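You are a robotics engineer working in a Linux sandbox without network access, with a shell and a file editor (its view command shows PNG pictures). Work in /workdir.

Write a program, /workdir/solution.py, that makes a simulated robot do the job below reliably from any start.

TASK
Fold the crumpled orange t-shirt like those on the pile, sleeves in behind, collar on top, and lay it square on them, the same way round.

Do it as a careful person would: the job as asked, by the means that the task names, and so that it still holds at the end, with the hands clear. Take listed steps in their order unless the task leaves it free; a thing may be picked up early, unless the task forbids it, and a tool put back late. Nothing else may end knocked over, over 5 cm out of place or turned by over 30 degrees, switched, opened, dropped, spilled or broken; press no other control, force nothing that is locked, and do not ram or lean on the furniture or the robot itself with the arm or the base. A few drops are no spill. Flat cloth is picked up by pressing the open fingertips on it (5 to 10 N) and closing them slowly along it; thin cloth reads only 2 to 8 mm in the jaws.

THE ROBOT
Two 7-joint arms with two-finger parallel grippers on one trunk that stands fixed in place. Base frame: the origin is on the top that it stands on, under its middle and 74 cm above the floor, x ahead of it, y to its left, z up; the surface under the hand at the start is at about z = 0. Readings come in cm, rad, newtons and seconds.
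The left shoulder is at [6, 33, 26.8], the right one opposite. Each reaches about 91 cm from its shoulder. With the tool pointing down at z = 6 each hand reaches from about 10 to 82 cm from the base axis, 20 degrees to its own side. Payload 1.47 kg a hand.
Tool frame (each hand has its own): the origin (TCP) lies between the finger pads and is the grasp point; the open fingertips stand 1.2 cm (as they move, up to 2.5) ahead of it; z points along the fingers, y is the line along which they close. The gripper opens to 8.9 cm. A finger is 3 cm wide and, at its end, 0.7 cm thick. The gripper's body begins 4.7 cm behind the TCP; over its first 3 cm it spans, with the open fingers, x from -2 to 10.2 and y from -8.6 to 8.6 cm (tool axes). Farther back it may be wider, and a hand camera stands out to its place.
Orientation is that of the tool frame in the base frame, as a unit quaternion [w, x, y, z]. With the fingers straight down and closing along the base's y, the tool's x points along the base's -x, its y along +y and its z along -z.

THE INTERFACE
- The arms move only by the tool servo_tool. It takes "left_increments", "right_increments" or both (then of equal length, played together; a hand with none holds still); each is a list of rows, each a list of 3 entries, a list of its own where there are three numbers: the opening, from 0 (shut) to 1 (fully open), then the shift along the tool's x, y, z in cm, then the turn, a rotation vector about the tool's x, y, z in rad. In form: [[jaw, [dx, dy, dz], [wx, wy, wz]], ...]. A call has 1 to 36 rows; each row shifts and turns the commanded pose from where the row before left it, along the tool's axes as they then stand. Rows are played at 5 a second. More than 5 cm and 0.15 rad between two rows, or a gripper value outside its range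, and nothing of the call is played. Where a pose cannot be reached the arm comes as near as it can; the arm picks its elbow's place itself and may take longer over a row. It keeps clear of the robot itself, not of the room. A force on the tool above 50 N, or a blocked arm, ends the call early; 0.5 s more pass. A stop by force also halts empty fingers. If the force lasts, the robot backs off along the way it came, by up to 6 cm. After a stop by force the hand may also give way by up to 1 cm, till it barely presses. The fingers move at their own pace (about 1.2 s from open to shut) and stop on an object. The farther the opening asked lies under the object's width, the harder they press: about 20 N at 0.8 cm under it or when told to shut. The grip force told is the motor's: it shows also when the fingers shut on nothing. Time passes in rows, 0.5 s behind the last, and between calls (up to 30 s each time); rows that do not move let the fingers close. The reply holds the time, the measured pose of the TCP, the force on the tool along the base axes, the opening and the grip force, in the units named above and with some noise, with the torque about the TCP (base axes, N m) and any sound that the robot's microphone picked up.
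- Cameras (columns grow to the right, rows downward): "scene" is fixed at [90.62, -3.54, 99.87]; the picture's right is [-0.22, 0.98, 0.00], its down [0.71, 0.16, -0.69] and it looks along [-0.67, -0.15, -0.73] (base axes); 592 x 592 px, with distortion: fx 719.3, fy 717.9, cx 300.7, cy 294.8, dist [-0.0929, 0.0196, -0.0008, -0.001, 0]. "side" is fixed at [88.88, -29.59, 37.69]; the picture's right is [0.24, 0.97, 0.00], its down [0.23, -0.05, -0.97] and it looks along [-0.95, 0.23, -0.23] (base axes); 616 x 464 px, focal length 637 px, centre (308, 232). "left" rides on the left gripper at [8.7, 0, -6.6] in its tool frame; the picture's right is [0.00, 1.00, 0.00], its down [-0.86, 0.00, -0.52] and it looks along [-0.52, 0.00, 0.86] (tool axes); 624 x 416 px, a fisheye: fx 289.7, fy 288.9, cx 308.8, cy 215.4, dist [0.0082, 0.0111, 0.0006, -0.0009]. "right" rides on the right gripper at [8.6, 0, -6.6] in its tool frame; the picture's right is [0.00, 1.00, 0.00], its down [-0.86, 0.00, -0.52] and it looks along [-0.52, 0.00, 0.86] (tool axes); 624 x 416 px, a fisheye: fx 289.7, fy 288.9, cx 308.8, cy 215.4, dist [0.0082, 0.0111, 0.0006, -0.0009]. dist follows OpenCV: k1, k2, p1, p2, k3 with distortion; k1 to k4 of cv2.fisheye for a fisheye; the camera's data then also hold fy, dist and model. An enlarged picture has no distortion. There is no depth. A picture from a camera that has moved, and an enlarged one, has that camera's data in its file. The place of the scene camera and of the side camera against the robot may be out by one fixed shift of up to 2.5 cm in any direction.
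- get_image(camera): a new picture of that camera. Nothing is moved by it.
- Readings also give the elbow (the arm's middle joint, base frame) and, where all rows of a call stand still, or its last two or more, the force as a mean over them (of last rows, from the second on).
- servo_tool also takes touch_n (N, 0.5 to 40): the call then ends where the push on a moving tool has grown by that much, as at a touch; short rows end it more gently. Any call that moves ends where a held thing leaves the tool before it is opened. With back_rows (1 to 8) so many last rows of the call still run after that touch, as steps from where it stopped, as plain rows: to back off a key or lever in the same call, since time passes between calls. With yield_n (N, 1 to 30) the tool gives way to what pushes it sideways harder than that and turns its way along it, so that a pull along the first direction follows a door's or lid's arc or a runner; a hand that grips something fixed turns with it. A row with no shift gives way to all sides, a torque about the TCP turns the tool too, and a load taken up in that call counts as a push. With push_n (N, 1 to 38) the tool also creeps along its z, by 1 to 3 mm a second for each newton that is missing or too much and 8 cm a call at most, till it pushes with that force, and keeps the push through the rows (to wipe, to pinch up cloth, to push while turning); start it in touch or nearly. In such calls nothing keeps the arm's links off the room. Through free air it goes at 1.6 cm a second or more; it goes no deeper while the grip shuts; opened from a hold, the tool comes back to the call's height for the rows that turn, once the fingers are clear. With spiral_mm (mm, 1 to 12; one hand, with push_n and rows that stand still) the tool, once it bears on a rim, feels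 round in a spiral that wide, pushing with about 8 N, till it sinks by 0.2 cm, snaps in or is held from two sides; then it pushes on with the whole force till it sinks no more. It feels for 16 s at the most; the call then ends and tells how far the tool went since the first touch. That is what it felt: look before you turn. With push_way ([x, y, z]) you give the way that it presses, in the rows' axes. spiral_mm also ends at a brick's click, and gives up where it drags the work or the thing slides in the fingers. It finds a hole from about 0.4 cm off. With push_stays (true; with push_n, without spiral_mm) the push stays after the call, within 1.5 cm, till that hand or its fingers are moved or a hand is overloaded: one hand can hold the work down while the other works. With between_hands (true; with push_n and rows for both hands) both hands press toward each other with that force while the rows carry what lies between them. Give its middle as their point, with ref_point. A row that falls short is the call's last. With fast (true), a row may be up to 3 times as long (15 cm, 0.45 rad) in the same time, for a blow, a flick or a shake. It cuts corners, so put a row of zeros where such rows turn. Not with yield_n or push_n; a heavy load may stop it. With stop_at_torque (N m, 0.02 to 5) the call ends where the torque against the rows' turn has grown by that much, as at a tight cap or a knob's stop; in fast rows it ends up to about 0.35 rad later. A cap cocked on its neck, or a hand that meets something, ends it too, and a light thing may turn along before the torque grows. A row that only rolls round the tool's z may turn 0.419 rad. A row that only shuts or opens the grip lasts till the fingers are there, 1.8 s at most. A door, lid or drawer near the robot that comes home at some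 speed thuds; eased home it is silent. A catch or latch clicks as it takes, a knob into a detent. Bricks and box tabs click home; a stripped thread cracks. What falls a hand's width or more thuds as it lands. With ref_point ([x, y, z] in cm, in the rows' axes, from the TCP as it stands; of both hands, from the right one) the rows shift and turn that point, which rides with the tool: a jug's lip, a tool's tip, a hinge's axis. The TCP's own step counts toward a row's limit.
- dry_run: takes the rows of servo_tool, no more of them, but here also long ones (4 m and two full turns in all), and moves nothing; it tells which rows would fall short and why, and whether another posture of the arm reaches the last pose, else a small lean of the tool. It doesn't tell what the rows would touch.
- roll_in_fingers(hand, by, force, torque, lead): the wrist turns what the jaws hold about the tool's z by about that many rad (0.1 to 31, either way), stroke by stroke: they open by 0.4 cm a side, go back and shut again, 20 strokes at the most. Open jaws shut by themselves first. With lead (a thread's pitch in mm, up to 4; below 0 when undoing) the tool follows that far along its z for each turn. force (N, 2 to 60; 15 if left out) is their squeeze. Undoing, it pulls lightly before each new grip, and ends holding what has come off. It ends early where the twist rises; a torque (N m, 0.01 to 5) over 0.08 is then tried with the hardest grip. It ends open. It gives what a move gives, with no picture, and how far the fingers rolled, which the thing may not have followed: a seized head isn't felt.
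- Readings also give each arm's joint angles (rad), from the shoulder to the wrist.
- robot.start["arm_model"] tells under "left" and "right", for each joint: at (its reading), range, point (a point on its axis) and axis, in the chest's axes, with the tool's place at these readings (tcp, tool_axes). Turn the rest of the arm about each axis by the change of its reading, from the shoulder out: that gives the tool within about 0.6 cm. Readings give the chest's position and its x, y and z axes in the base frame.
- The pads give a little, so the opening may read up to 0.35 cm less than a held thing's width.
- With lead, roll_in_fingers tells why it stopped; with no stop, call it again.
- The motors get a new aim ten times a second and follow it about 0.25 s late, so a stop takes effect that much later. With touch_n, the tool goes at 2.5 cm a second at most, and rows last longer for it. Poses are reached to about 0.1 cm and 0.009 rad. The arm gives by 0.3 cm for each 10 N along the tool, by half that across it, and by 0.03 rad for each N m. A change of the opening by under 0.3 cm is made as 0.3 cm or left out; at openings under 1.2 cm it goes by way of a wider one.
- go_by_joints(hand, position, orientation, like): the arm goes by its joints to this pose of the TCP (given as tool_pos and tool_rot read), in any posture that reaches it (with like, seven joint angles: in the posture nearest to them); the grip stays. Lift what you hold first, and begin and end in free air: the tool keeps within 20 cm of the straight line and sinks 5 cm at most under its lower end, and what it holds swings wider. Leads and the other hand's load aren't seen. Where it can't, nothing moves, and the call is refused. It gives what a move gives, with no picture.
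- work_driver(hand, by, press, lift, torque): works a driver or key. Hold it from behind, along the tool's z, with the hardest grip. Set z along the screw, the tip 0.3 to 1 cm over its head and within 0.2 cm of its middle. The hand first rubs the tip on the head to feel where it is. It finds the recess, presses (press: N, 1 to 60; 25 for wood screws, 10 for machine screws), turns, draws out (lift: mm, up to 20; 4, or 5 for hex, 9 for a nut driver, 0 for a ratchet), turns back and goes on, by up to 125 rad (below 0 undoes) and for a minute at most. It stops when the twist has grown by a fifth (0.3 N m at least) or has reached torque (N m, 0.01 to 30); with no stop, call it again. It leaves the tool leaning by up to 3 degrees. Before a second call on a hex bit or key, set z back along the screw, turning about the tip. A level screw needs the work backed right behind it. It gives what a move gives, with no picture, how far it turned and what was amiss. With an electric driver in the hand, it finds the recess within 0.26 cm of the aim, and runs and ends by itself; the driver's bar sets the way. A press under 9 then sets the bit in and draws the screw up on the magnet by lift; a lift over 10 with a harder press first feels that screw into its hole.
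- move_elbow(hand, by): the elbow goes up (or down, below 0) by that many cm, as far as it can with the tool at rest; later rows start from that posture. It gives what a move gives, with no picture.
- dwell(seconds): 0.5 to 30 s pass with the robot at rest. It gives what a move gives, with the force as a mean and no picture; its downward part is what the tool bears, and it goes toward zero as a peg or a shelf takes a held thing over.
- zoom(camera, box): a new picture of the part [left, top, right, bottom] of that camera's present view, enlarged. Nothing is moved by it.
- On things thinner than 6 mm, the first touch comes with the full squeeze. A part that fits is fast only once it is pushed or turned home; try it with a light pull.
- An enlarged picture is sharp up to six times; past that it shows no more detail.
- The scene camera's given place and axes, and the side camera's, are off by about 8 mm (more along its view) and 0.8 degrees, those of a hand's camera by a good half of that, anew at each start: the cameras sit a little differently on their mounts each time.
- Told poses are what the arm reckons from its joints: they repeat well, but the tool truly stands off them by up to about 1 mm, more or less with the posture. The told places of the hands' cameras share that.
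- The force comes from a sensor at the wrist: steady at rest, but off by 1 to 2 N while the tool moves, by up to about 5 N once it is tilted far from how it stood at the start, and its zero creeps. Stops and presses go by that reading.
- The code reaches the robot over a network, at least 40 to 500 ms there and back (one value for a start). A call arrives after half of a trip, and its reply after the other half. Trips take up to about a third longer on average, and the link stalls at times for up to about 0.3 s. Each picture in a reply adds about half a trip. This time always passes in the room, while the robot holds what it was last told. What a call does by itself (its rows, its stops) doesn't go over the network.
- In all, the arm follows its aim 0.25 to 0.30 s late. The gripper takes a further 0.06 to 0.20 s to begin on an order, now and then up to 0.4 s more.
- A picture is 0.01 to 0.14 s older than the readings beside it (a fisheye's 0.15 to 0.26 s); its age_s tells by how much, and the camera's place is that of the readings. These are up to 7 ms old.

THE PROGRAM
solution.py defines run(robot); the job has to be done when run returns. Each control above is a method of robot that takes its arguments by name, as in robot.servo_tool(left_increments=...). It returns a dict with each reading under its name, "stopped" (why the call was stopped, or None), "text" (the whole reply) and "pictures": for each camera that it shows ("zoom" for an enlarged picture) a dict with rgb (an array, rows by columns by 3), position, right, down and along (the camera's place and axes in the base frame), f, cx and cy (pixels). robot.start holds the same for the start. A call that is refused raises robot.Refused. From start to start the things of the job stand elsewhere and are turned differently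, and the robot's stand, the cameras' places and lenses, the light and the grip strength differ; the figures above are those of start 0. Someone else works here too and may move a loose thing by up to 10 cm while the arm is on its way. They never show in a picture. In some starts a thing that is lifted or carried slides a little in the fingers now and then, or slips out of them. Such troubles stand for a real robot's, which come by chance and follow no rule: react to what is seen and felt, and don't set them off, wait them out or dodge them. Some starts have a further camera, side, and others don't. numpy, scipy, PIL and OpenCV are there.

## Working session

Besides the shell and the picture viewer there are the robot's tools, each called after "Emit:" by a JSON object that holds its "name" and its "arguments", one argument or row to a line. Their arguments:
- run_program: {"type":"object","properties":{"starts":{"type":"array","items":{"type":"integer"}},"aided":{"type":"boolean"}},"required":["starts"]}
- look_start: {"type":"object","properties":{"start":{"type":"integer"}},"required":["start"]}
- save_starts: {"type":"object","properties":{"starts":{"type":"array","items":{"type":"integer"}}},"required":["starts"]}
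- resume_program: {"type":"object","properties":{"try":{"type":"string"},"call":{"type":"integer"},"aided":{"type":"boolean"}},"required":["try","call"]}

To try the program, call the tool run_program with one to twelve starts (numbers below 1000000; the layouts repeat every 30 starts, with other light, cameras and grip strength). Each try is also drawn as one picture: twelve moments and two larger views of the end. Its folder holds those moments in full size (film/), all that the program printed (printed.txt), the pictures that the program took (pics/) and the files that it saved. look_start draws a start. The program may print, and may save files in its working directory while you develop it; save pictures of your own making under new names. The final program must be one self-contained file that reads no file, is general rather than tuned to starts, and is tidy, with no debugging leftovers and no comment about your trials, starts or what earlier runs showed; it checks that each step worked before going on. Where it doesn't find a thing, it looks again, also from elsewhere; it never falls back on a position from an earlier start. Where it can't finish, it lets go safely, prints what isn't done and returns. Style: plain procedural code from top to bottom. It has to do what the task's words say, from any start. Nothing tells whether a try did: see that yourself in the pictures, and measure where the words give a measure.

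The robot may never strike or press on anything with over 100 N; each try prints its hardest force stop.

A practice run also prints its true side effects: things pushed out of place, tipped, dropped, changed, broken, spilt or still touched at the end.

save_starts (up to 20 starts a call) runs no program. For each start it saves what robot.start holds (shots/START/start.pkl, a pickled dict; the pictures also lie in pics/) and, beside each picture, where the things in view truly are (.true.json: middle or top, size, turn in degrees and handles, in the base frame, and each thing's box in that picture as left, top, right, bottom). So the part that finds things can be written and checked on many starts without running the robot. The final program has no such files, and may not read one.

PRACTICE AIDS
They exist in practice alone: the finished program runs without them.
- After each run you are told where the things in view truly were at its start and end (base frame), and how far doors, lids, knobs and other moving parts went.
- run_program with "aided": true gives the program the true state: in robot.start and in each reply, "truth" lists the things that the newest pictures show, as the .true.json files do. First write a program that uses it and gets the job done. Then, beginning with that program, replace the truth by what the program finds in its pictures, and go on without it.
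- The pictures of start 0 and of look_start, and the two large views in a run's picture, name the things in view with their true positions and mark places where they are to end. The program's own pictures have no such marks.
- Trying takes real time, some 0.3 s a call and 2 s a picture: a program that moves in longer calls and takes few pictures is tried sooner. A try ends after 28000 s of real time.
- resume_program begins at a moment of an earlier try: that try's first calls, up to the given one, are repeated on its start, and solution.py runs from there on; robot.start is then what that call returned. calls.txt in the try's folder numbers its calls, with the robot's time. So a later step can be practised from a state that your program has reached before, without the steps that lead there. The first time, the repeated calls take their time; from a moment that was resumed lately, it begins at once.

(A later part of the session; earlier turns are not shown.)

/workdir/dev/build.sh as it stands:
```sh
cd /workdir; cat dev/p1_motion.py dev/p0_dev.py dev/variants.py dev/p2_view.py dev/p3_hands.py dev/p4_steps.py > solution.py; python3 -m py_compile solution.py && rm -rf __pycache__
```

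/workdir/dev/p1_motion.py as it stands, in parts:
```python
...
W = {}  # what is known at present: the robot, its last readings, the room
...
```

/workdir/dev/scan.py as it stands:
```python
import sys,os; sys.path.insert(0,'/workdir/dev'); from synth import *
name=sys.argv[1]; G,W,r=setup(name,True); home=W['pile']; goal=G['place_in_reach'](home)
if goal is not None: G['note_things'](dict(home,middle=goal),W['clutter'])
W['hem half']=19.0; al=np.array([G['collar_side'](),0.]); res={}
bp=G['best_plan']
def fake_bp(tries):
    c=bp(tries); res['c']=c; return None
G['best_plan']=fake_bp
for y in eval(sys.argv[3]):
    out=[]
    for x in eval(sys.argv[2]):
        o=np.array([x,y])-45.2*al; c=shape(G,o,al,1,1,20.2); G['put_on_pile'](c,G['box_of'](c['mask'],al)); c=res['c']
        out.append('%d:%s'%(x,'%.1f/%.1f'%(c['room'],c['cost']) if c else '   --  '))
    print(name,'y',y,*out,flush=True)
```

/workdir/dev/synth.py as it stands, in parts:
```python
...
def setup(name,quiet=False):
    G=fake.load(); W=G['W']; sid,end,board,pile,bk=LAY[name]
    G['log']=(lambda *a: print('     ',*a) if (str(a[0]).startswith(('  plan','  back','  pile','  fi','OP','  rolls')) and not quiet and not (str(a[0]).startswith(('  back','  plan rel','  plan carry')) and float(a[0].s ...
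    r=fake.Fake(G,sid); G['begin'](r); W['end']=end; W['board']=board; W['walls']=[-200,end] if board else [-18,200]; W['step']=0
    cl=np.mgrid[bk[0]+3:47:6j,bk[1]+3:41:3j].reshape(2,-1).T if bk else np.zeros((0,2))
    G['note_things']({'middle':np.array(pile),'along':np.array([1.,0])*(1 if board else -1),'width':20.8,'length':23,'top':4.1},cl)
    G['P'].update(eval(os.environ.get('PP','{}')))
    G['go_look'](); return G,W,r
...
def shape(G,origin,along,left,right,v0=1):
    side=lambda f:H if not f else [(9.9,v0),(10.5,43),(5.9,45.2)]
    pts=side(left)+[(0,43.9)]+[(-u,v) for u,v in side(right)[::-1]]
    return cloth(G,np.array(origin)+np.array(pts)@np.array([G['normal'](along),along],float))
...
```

View /workdir/runs/041_start15/film.png

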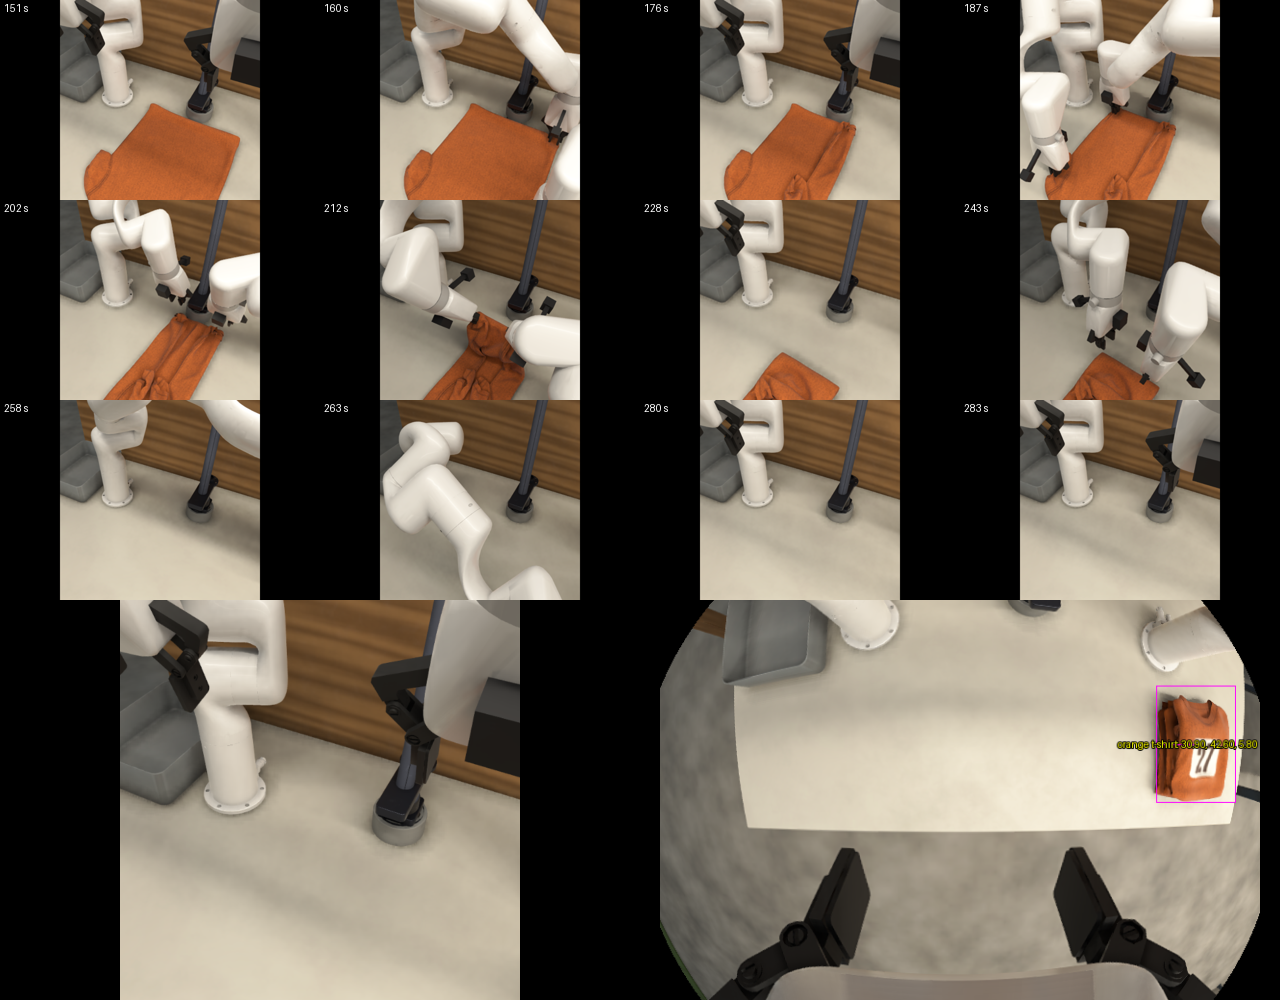

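View /workdir/dev/a.png

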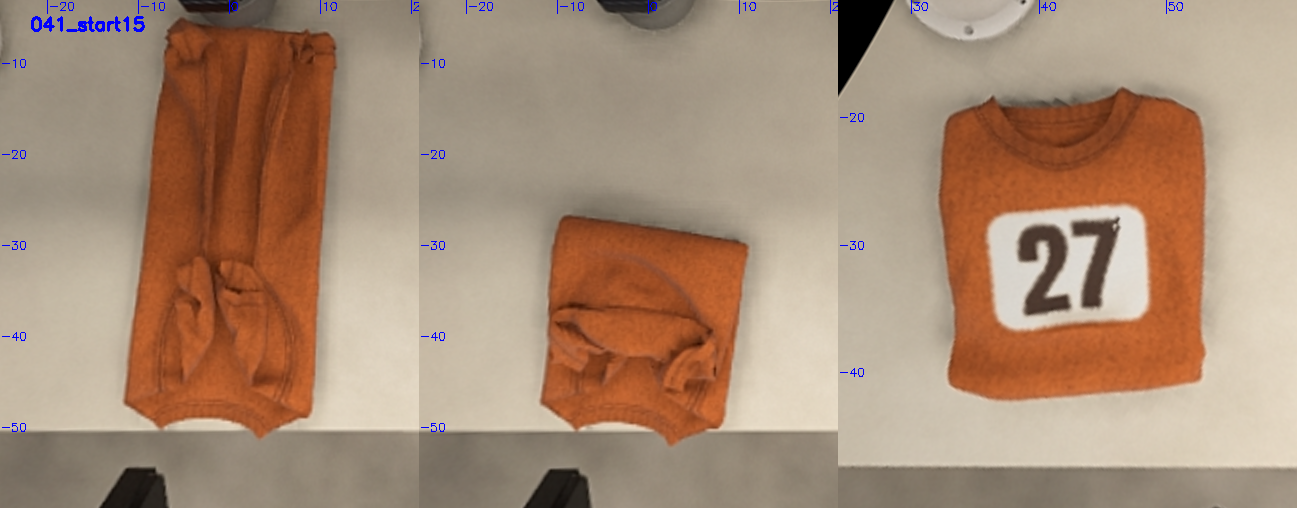

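View /workdir/dev/b.png

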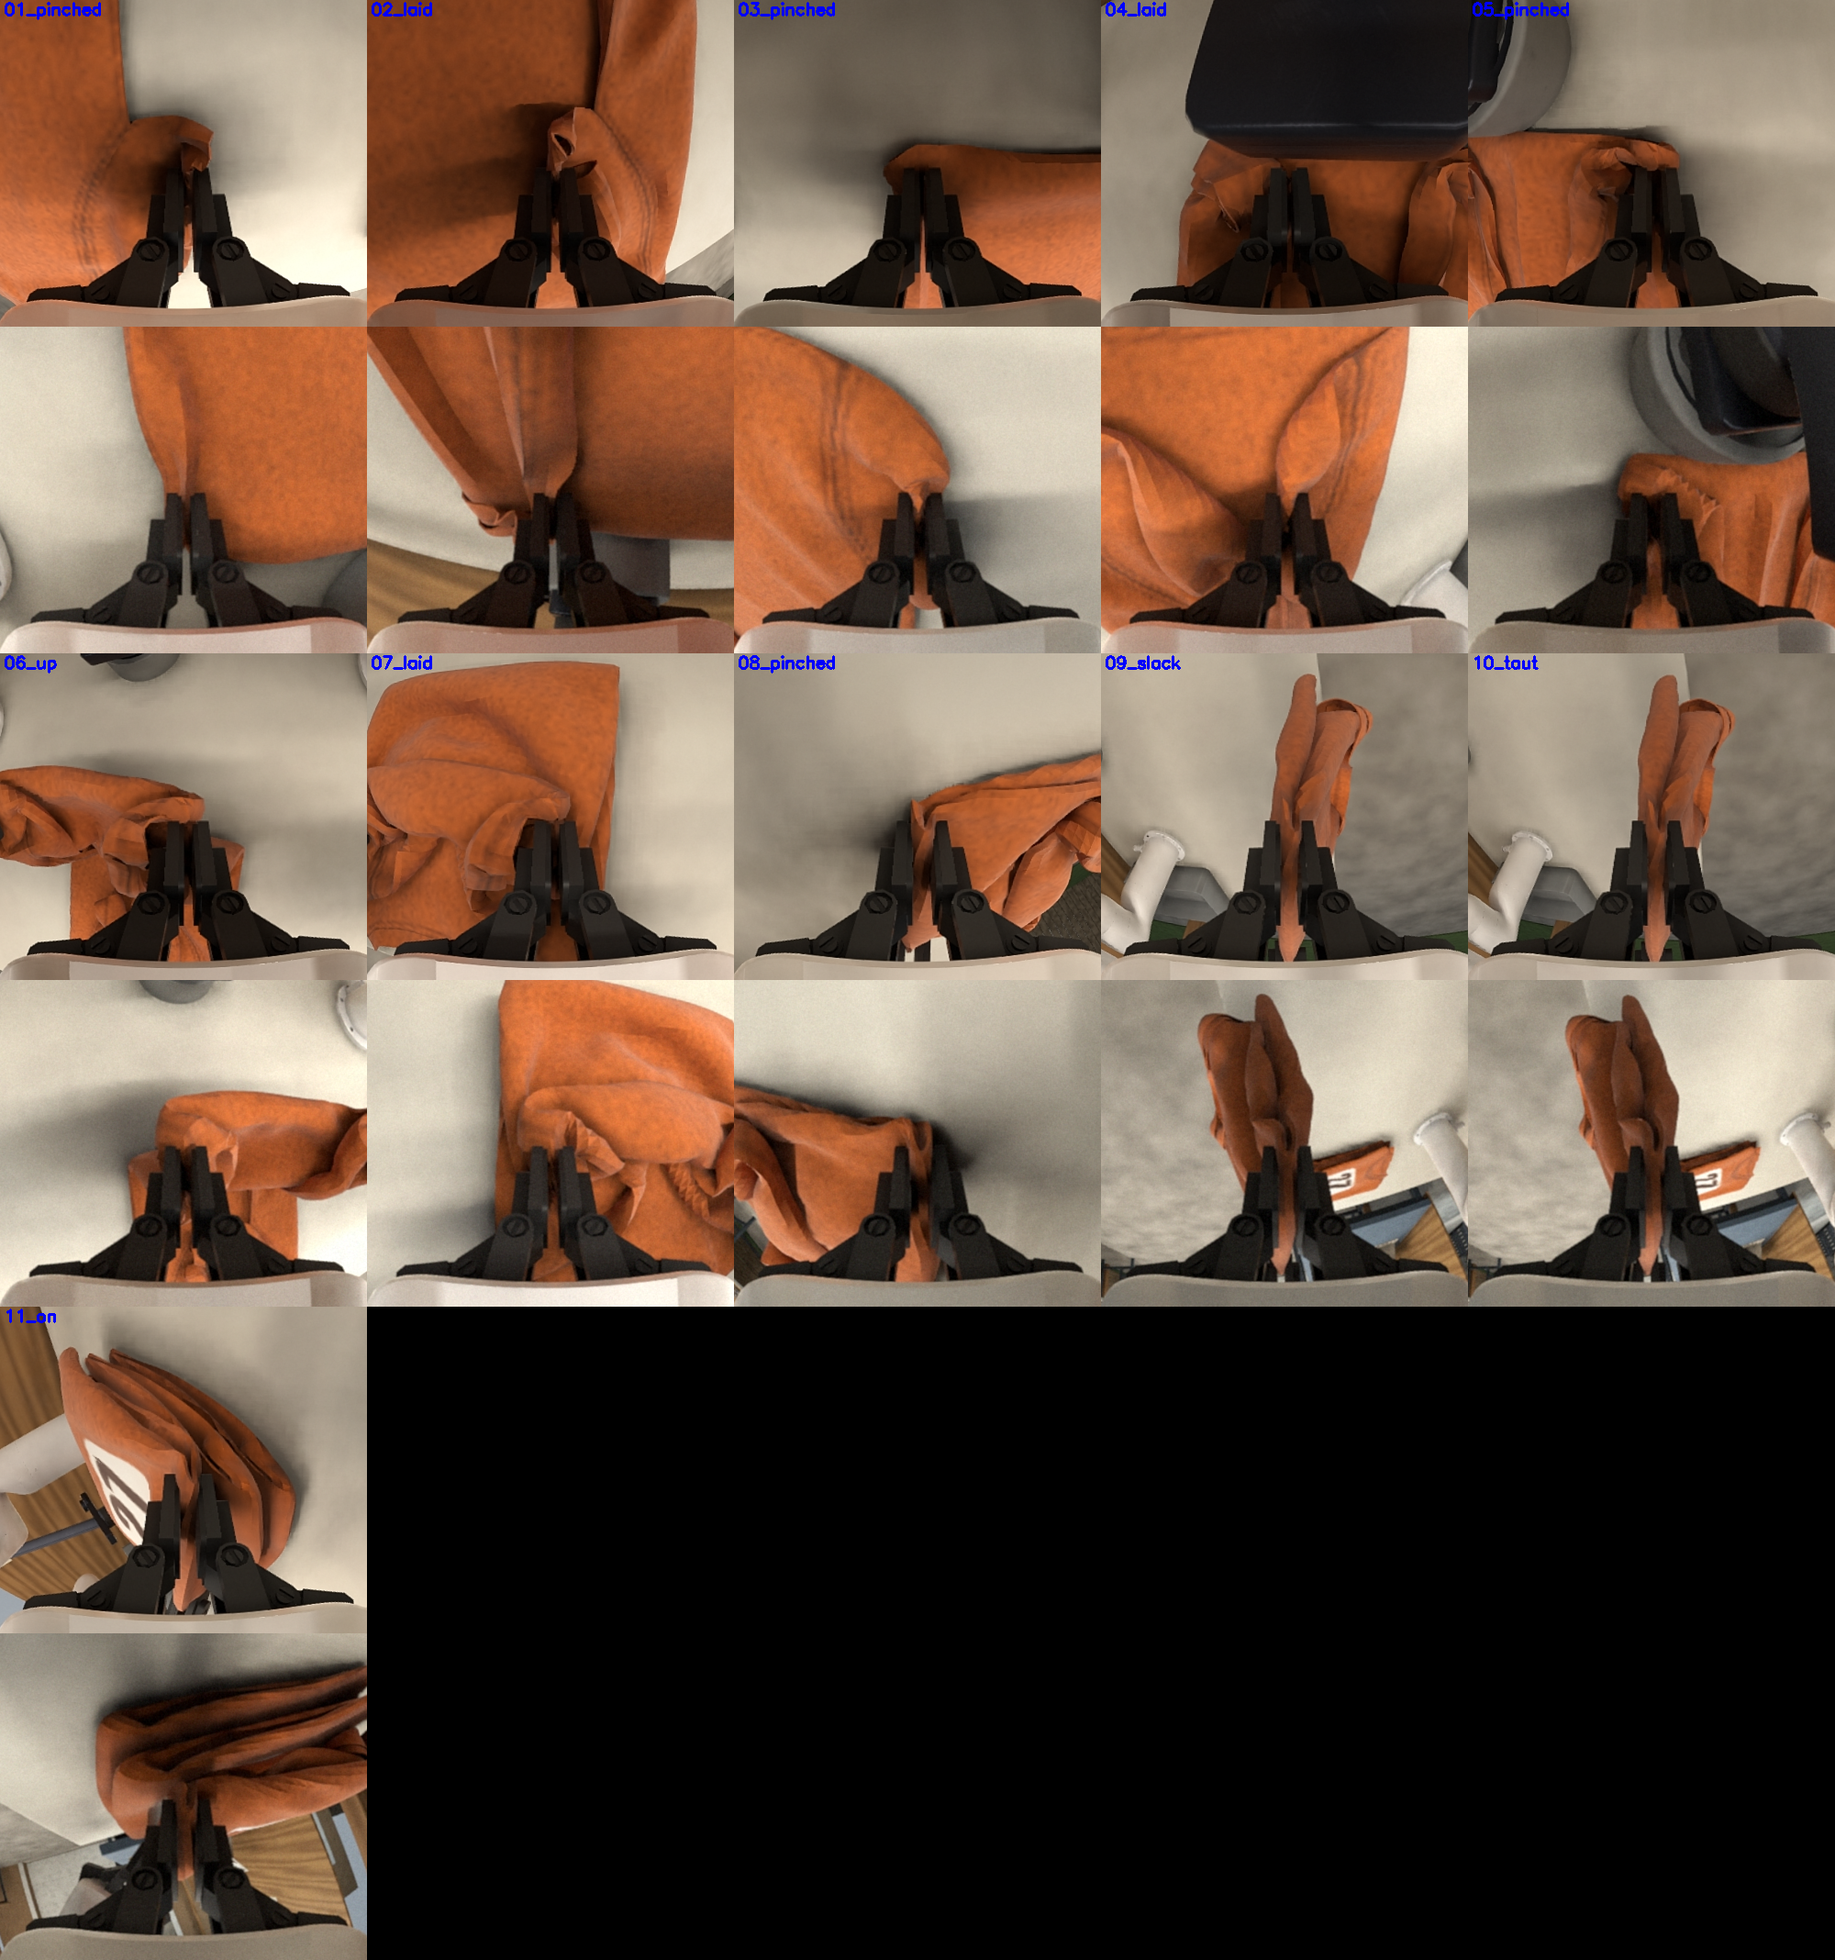

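```bash
cd /workdir; cp dev/p4_steps.py dev/p4_041.py; cp dev/p3_hands.py dev/p3_041.py; cp dev/p0_dev.py dev/p0_041.py; sed -n '/free 20.2/,$p' runs/041*/log.txt | cut -c1-250 | head -50
```

```text
[231.1  394]   free 20.2 of 23.0 turn 10.826253533363342
[231.1  400]   plan ['left', 'right'] room 1.9 cost 3.2 it6 bend 8.8 Rjoints 1.9@3 tilts [14, 0]
[231.1  400]   rolls [np.float64(11.0), np.float64(11.0)] [array([52., 16.]), array([ 22., -39.])]
[242.9  411]     l [30.2, 7.9, 10.8, 260.6, 11.4, 10.0] g3.40 F[-0.1, 0.1, -0.2] q[-0.62, -0.6, 1.19, 2.51, 0.88, 1.19, 1.4] r [28.0, -7.3, 10.7, 80.5, -1.7, 2.7] g3.44 F[0.1, -0.2, 0.1] q[-0.02, -0.46, 0.92, 2.62, 0.4, 0.87, 2.31]
[244.2  417]     l [30.4, 8.3, 2.2, 260.8, 2.4, 13.8] g3.40 F[0.2, -0.1, -0.2] q[-0.7, -0.52, 1.5, 2.7, 1.24, 0.76, 1.17] r [27.9, -7.0, 1.9, 80.6, -0.0, -0.5] g3.44 F[-0.1, -0.5, 0.0] q[-0.25, -0.08, 1.15, 2.72, 0.18, 0.46, 2.47]
[246.2  435]     l [30.4, 7.9, 1.1, 260.8, 2.0, 13.8] g3.40 F[0.3, 1.0, 4.3] q[-0.78, -0.5, 1.6, 2.69, 1.28, 0.71, 1.15] r [28.1, -6.9, 0.8, 80.5, -0.3, -0.5] g3.48 F[0.3, -1.5, 6.0] q[-0.3, 0.01, 1.16, 2.72, -0.02, 0.4, 2.62]
[248.6  462]     l [31.5, 7.6, 0.9, 260.6, -16.6, 16.9] g0.84 F[0.6, -0.3, 4.9] q[-0.61, -0.57, 1.7, 2.77, 1.89, 0.41, 0.81] r [29.1, -7.0, 0.6, 80.3, -21.2, 2.9] g0.88 F[-1.0, -0.3, 7.6] q[-0.55, -0.3, 1.61, 2.83, -0.27, 0.17, 3.08]
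[248.6  467]   plan carry 3.1 it0 bend 0.0 
[252.0  499]     l [49.9, 5.1, 29.3, 260.9, 9.1, 9.4] g0.76 F[-0.3, -2.1, -0.4] q[-0.43, 0.36, 1.09, 1.54, -0.09, 1.46, 2.06] r [47.3, -10.3, 29.2, 80.6, 7.6, -16.1] g0.76 F[0.8, 2.3, -1.0] q[0.14, -0.02, 0.19, 1.83, 0.32, 1.37, 2.0]
[253.4  515]     l [49.9, 5.2, 29.3, 260.9, 9.2, 9.5] g0.76 F[-0.5, -2.9, -0.2] q[-0.44, 0.35, 1.09, 1.55, -0.08, 1.46, 2.05] r [47.2, -10.5, 29.2, 80.6, 7.6, -16.2] g0.76 F[0.9, 3.2, -0.8] q[0.14, -0.03, 0.19, 1.84, 0.32, 1.37, 1.99]
[253.4  515]     !! stopped in row 3 (right hand): the force on the tool changed by as much as was asked; the commanded pose now lies on the row's line, as far along as t
[253.4  517] taut 15.7 -> 15.9 {'own_corners': [[46.4, -8.4, 13.1], [50.3, 4.5, 11.6], [49.6, 2.4, 20.1], [48.1, -8.6, 19.5]], 'neck': [46.0, -3.0, 7.8], 'top_z': 31.7, 'lies_open': 0.1, 'centre': [48.7, -2.6, 20.2]}
[253.4  521]   plan carry 2.7 it0 bend 0.0 
[257.8  562]     l [17.7, 50.0, 27.6, 271.1, 9.8, 4.6] g0.76 F[0.3, -3.4, 0.5] q[-0.87, -0.79, 0.01, 2.46, -0.08, 1.64, 0.72] r [18.1, 34.0, 27.7, 91.1, 10.9, -19.6] g0.76 F[0.7, 4.0, -1.3] q[0.87, 0.54, 0.62, 1.31, -0.06, 1.07, 2.94]
[257.8  563] over pile {'own_corners': [[16.3, 36.4, 11.7], [17.0, 50.4, 9.6], [17.5, 47.7, 18.0], [18.3, 36.2, 17.7]], 'neck': [13.3, 41.2, 6.7], 'top_z': 30.2, 'lies_open': 0.11, 'centre': [17.6, 42.2, 18.7]}
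[257.8  563]   plan carry 3.2 it0 bend 0.0 
[261.5  603]     l [39.1, 50.4, 7.3, 271.5, 51.5, 16.0] g0.72 F[-1.4, -2.3, 1.6] q[-0.6, 0.74, 0.24, 1.54, -0.2, 1.83, 1.31] r [39.1, 34.8, 7.4, 91.6, 22.9, -38.7] g0.76 F[0.7, 5.1, -1.2] q[0.51, 1.09, 0.72, 1.22, 0.19, 0.71, 2.22]
[263.1  620]     l [39.1, 50.3, 5.6, 271.5, 51.8, 16.0] g0.72 F[-1.0, -1.4, 1.8] q[-0.59, 0.77, 0.23, 1.54, -0.2, 1.8, 1.31] r [39.1, 34.9, 6.0, 91.5, 22.8, -38.6] g0.76 F[1.3, 4.6, -0.2] q[0.52, 1.12, 0.71, 1.21, 0.2, 0.7, 2.21]
[263.1  620]     !! stopped in row 5 (right hand): the force on the tool changed by as much as was asked; the commanded pose now lies on the row's line, as far along as t
[263.1  622] on pile {'own_corners': [[23.9, 36.3, 6.9], [22.9, 49.7, 6.1], [29.8, 47.1, 5.0], [30.5, 36.8, 6.6]], 'neck': [18.9, 41.1, 4.1], 'top_z': 8.7, 'lies_open': 0.25, 'centre': [30.9, 42.5, 5.9]}
[263.1  628]   plan release 5.0 it0 bend 0.0 
[265.4  642]     l [41.4, 50.7, 14.7, 271.5, 51.6, 16.0] g4.04 F[-1.6, 1.7, 0.5] q[-0.55, 0.71, 0.22, 1.35, -0.17, 2.04, 1.29] r [41.6, 34.7, 14.8, 91.4, 22.8, -38.5] g3.96 F[1.1, 0.7, -1.1] q[0.53, 1.03, 0.69, 1.06, 0.2, 0.9, 2.29]
[265.4  642]   back 5.0 it0 bend 0.0 
[269.4  647]     l [36.0, 14.9, 43.4, -0.1, 15.7, -0.0] g8.88 F[-0.1, 0.3, 0.1] q[-0.49, -0.15, 0.81, 1.45, 0.22, 2.05, -2.76] r [36.0, -15.1, 43.4, 360.3, 15.7, -0.5] g8.88 F[0.4, -0.2, -0.2] q[-0.66, 0.96, 2.21, 1.4, -0.6, 2.26, -1.78]
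[274.5  653]   pile look 5.0 it0 bend 0.0  [29. 51. 37. 60.  8. 14.  1.]
[276.6  656]     l [28.6, 50.7, 37.0, 60.0, 8.2, 14.0] g8.88 F[0.1, 0.0, -0.3] q[-0.03, -0.44, -0.53, 1.9, -0.07, 1.88, -2.6] r [36.0, -14.9, 43.5, 360.0, 16.0, 0.1] g8.88 F[0.2, 0.3, -0.3] q[0.42, -0.09, 0.02, 1.45, 0.13, 2.04, -2.66]
[278.8  661]     l [38.9, 44.6, 36.9, 60.0, 7.9, 13.7] g8.88 F[0.5, 0.3, -0.3] q[0.07, -0.23, -0.45, 1.76, 0.08, 1.8, -2.44] r [36.0, -15.0, 43.6, 359.9, 16.0, 0.1] g8.88 F[0.2, 0.2, -0.3] q[0.42, -0.09, 0.02, 1.44, 0.13, 2.04, -2.66]
[279.9  663] pile {'middle': [30.15, 42.94], 'along': [-1.0, -0.04], 'width': 20.92, 'length': 23.78, 'fill': 0.91, 'top': 6.52, 'mark': [31.57, 42.54]}
[279.9  665] placed {'own_corners': [[23.8, 36.3, 6.9], [22.8, 49.8, 5.9], [29.7, 47.1, 5.0], [30.5, 36.9, 6.6]], 'neck': [18.9, 41.2, 4.1], 'top_z': 8.4, 'lies_open': 0.27, 'centre': [30.9, 42.6, 5.8]}
[279.9  665]   strays {'left': (np.float64(0.2), [24.5, 52.8]), 'right': (np.float64(0.2), [26.5, 32.7])}
[279.9  665]   neat? growth [0.8 0.2] edges [0.9 0.7] mark [3.  0.9] fill 0.91 rise 3.1 turn 1
[279.9  665]   back 5.0 it0 bend 0.0 
[282.5  667]     l [36.0, 15.2, 43.4, -0.0, 16.1, 0.2] g8.88 F[-0.3, 0.2, 0.3] q[0.47, -0.1, -0.03, 1.45, 0.13, 2.04, -2.66] r [36.0, -15.0, 43.5, 359.9, 16.0, 0.1] g8.88 F[0.2, 0.3, -0.3] q[0.42, -0.09, 0.02, 1.45, 0.13, 2.04, -2.66]
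```

```bash
cd /workdir; echo 'P.update({"grip":"end"})' > dev/variants.py; sh dev/build.sh; (python3 dev/scan.py A32 "[46,49,52,55]" "[-9,-6,-3,0]" > /tmp/s1.txt 2>&1; python3 dev/scan.py A42 "[46,49,52,55]" "[-4,0,4]" >> /tmp/s1.txt 2>&1) & (python3 dev/scan.py B53 "[5,8,11,14]" "[-8,-4,0]" > /tmp/s2.txt 2>&1; python3 dev/scan.py B63 "[8,11,14,17]" "[-8,-4,0]" >> /tmp/s2.txt 2>&1; ) ; wait; cat /tmp/s1.txt /tmp/s2.txt; grep -h "LOOK.*both_sides" runs/030*/log.txt | cut -c1-170
```

```text
A32 y -9 46:   --   49:   --   52:   --   55:1.5/10.7
A32 y -6 46:   --   49:   --   52:   --   55:   --  
A32 y -3 46:1.0/5.7 49:   --   52:2.5/3.3 55:2.7/3.6
A32 y 0 46:1.0/5.7 49:1.9/3.5 52:0.6/5.1 55:   --  
A42 y -4 46:1.1/7.5 49:2.4/2.8 52:2.2/3.2 55:1.2/4.6
A42 y 0 46:   --   49:2.7/3.8 52:2.6/2.1 55:1.7/3.9
A42 y 4 46:   --   49:2.6/4.1 52:2.4/2.6 55:   --  
B53 y -8 5:2.7/2.5 8:2.0/3.9 11:1.9/4.1 14:1.4/4.6
B53 y -4 5:2.4/3.1 8:2.0/4.2 11:1.9/4.1 14:1.5/4.5
B53 y 0 5:2.0/4.0 8:2.5/3.2 11:2.8/2.6 14:1.5/4.7
B63 y -8 8:1.9/3.6 11:2.7/2.3 14:2.0/3.5 17:2.6/2.4
B63 y -4 8:1.9/3.6 11:2.0/3.4 14:2.2/2.9 17:2.5/2.4
B63 y 0 8:2.1/3.3 11:2.2/3.1 14:2.2/3.0 17:2.0/3.5
[352.5 4986] LOOK 16 both_sides area 908 print 0 call 142 {'middle': [26.26, -3.41], 'along': [-1.0, 0.04], 'width': 21.43, 'length': 47.84, 'fill': 0.89} {'own_corners':
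[276.0 3485] LOOK 16 both_sides area 855 print 0 call 122 {'middle': [30.65, -2.34], 'along': [1.0, 0.04], 'width': 21.57, 'length': 44.46, 'fill': 0.89} {'own_corners': 
[195.2 3117] LOOK 13 both_sides area 844 print 0 call 103 {'middle': [27.33, -0.31], 'along': [-1.0, 0.05], 'width': 20.59, 'length': 46.72, 'fill': 0.88} {'own_corners':
[214.5 3057] LOOK 13 both_sides area 883 print 0 call 104 {'middle': [32.47, 1.05], 'along': [-1.0, 0.02], 'width': 21.36, 'length': 44.81, 'fill': 0.92} {'own_corners': 
[210.3 3400] LOOK 13 both_sides area 859 print 0 call 101 {'middle': [25.77, -1.37], 'along': [-0.99, 0.1], 'width': 22.42, 'length': 45.49, 'fill': 0.84} {'own_corners':
[187.5 2961] LOOK 11 both_sides area 940 print 0 call 97 {'middle': [28.79, -4.89], 'along': [-1.0, 0.08], 'width': 21.49, 'length': 48.28, 'fill': 0.91} {'own_corners': 
[236.2 3087] LOOK 13 both_sides area 886 print 0 call 105 {'middle': [33.36, 0.97], 'along': [-1.0, 0.06], 'width': 20.96, 'length': 46.85, 'fill': 0.9} {'own_corners': [
[195.2 2653] LOOK 10 both_sides area 907 print 0 call 86 {'middle': [37.4, -3.27], 'along': [1.0, 0.03], 'width': 20.82, 'length': 48.79, 'fill': 0.89} {'own_corners': [[
[289.8 4418] LOOK 15 both_sides area 824 print 0 call 128 {'middle': [23.5, -2.5], 'along': [-1.0, 0.0], 'width': 21.75, 'length': 44.25, 'fill': 0.86} {'own_corners': [[
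[259.7 3812] LOOK 12 both_sides area 845 print 0 call 112 {'middle': [36.3, -6.72], 'along': [1.0, 0.04], 'width': 19.84, 'length': 47.5, 'fill': 0.9} {'own_corners': [[5
```

```bash
cd /workdir; cat > dev/why.py <<'E'
import sys,os; sys.path.insert(0,'/workdir/dev'); from synth import *
name=sys.argv[1]; G,W,r=setup(name); home=W['pile']; goal=G['place_in_reach'](home)
if goal is not None: G['note_things'](dict(home,middle=goal),W['clutter'])
W['hem half']=19.0
bp=G['best_plan']
def fake_bp(tries):
    c=bp(tries)
    if c:
        for h in G['HANDS']: print('    ',h,[c['routes'][h][k,3:6].round().astype(int).tolist() for k in (2,3,4,6,8,10,-1)])
    return None
G['best_plan']=fake_bp
for x,y,a in eval(sys.argv[2]):
    al=G['collar_side']()*G['heading'](a); print(x,y,a)
    o=np.array([x,y])-45.2*al; c=shape(G,o,al,1,1,21.8); G['put_on_pile'](c,G['box_of'](c['mask'],al))
E
python3 dev/why.py A32 "[(49,-6,0),(52,-6,-5),(49,-3,-5)]" | cut -c1-200
```

```text
49 -6 0
        plan ['left', 'right'] room -0.9 cost 8.5 it3 bend 4.7 Lreach 1.4@3 Ljoints -0.9@3 Lwalls 1.7@9 Rself 0.5@3 Rwalls 0.2@0 = -0.7@2 tilts [11, 10]
        plan ['left', 'right'] room -1.5 cost 11.6 it1 bend 3.0 Lreach -0.9@4 Ljoints -1.5@3 Lwalls -0.0@9 Rself 2.2@3 = -0.7@1 tilts [7, 13]
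        plan ['left', 'right'] room -5.2 cost 21.3 it1 bend 3.7 Lreach -5.2@3 Ljoints 0.1@3 Rjoints -1.9@3 Rself -1.0@3 Rwalls 0.9@1 = -0.8@2 tilts [0, 5]
52 -6 -5
        plan ['left', 'right'] room -2.9 cost 12.6 it2 bend 6.9 Lself 2.2@9 Lwalls 1.0@8 Rjoints 2.0@3 Rself 2.1@3 Rwalls 1.7@1 = -2.9@2 tilts [7, 3]
        plan ['left', 'right'] room 0.7 cost 7.8 it5 bend 12.6 Ljoints 1.5@3 Rjoints 0.7@3 Rself 1.0@3 = 0.7@2 tilts [2, 5]
        plan ['left', 'right'] room 2.3 cost 6.3 it8 bend 8.0  tilts [19, 15]
     left [[225, 13, 13], [225, -4, 30], [237, 0, 15], [265, 13, 16], [270, 26, 14], [286, 25, 15], [310, 52, 15]]
     right [[305, -9, 13], [305, -29, -1], [293, 0, -10], [265, 9, -16], [270, 10, -15], [254, 25, -16], [230, 37, -30]]
49 -3 -5
        plan ['left', 'right'] room -1.1 cost 8.6 it1 bend 2.9 Ljoints -1.1@3 Lwalls 0.9@9 Rjoints 1.7@3 = -1.1@2 tilts [7, 1]
        plan ['left', 'right'] room -1.5 cost 11.3 it1 bend 1.5 Ljoints -1.5@3 Lwalls 1.5@9 Rjoints 2.0@3 = -1.2@2 tilts [3, 7]
        plan ['left', 'right'] room -2.0 cost 14.0 it0 bend 0.0 Lreach -0.3@3 Ljoints -1.9@3 Lself 0.2@9 Lwalls -2.0@9 Rjoints -0.7@3 Rself -1.8@3 = 0.5@1 tilts [0, 5]
```

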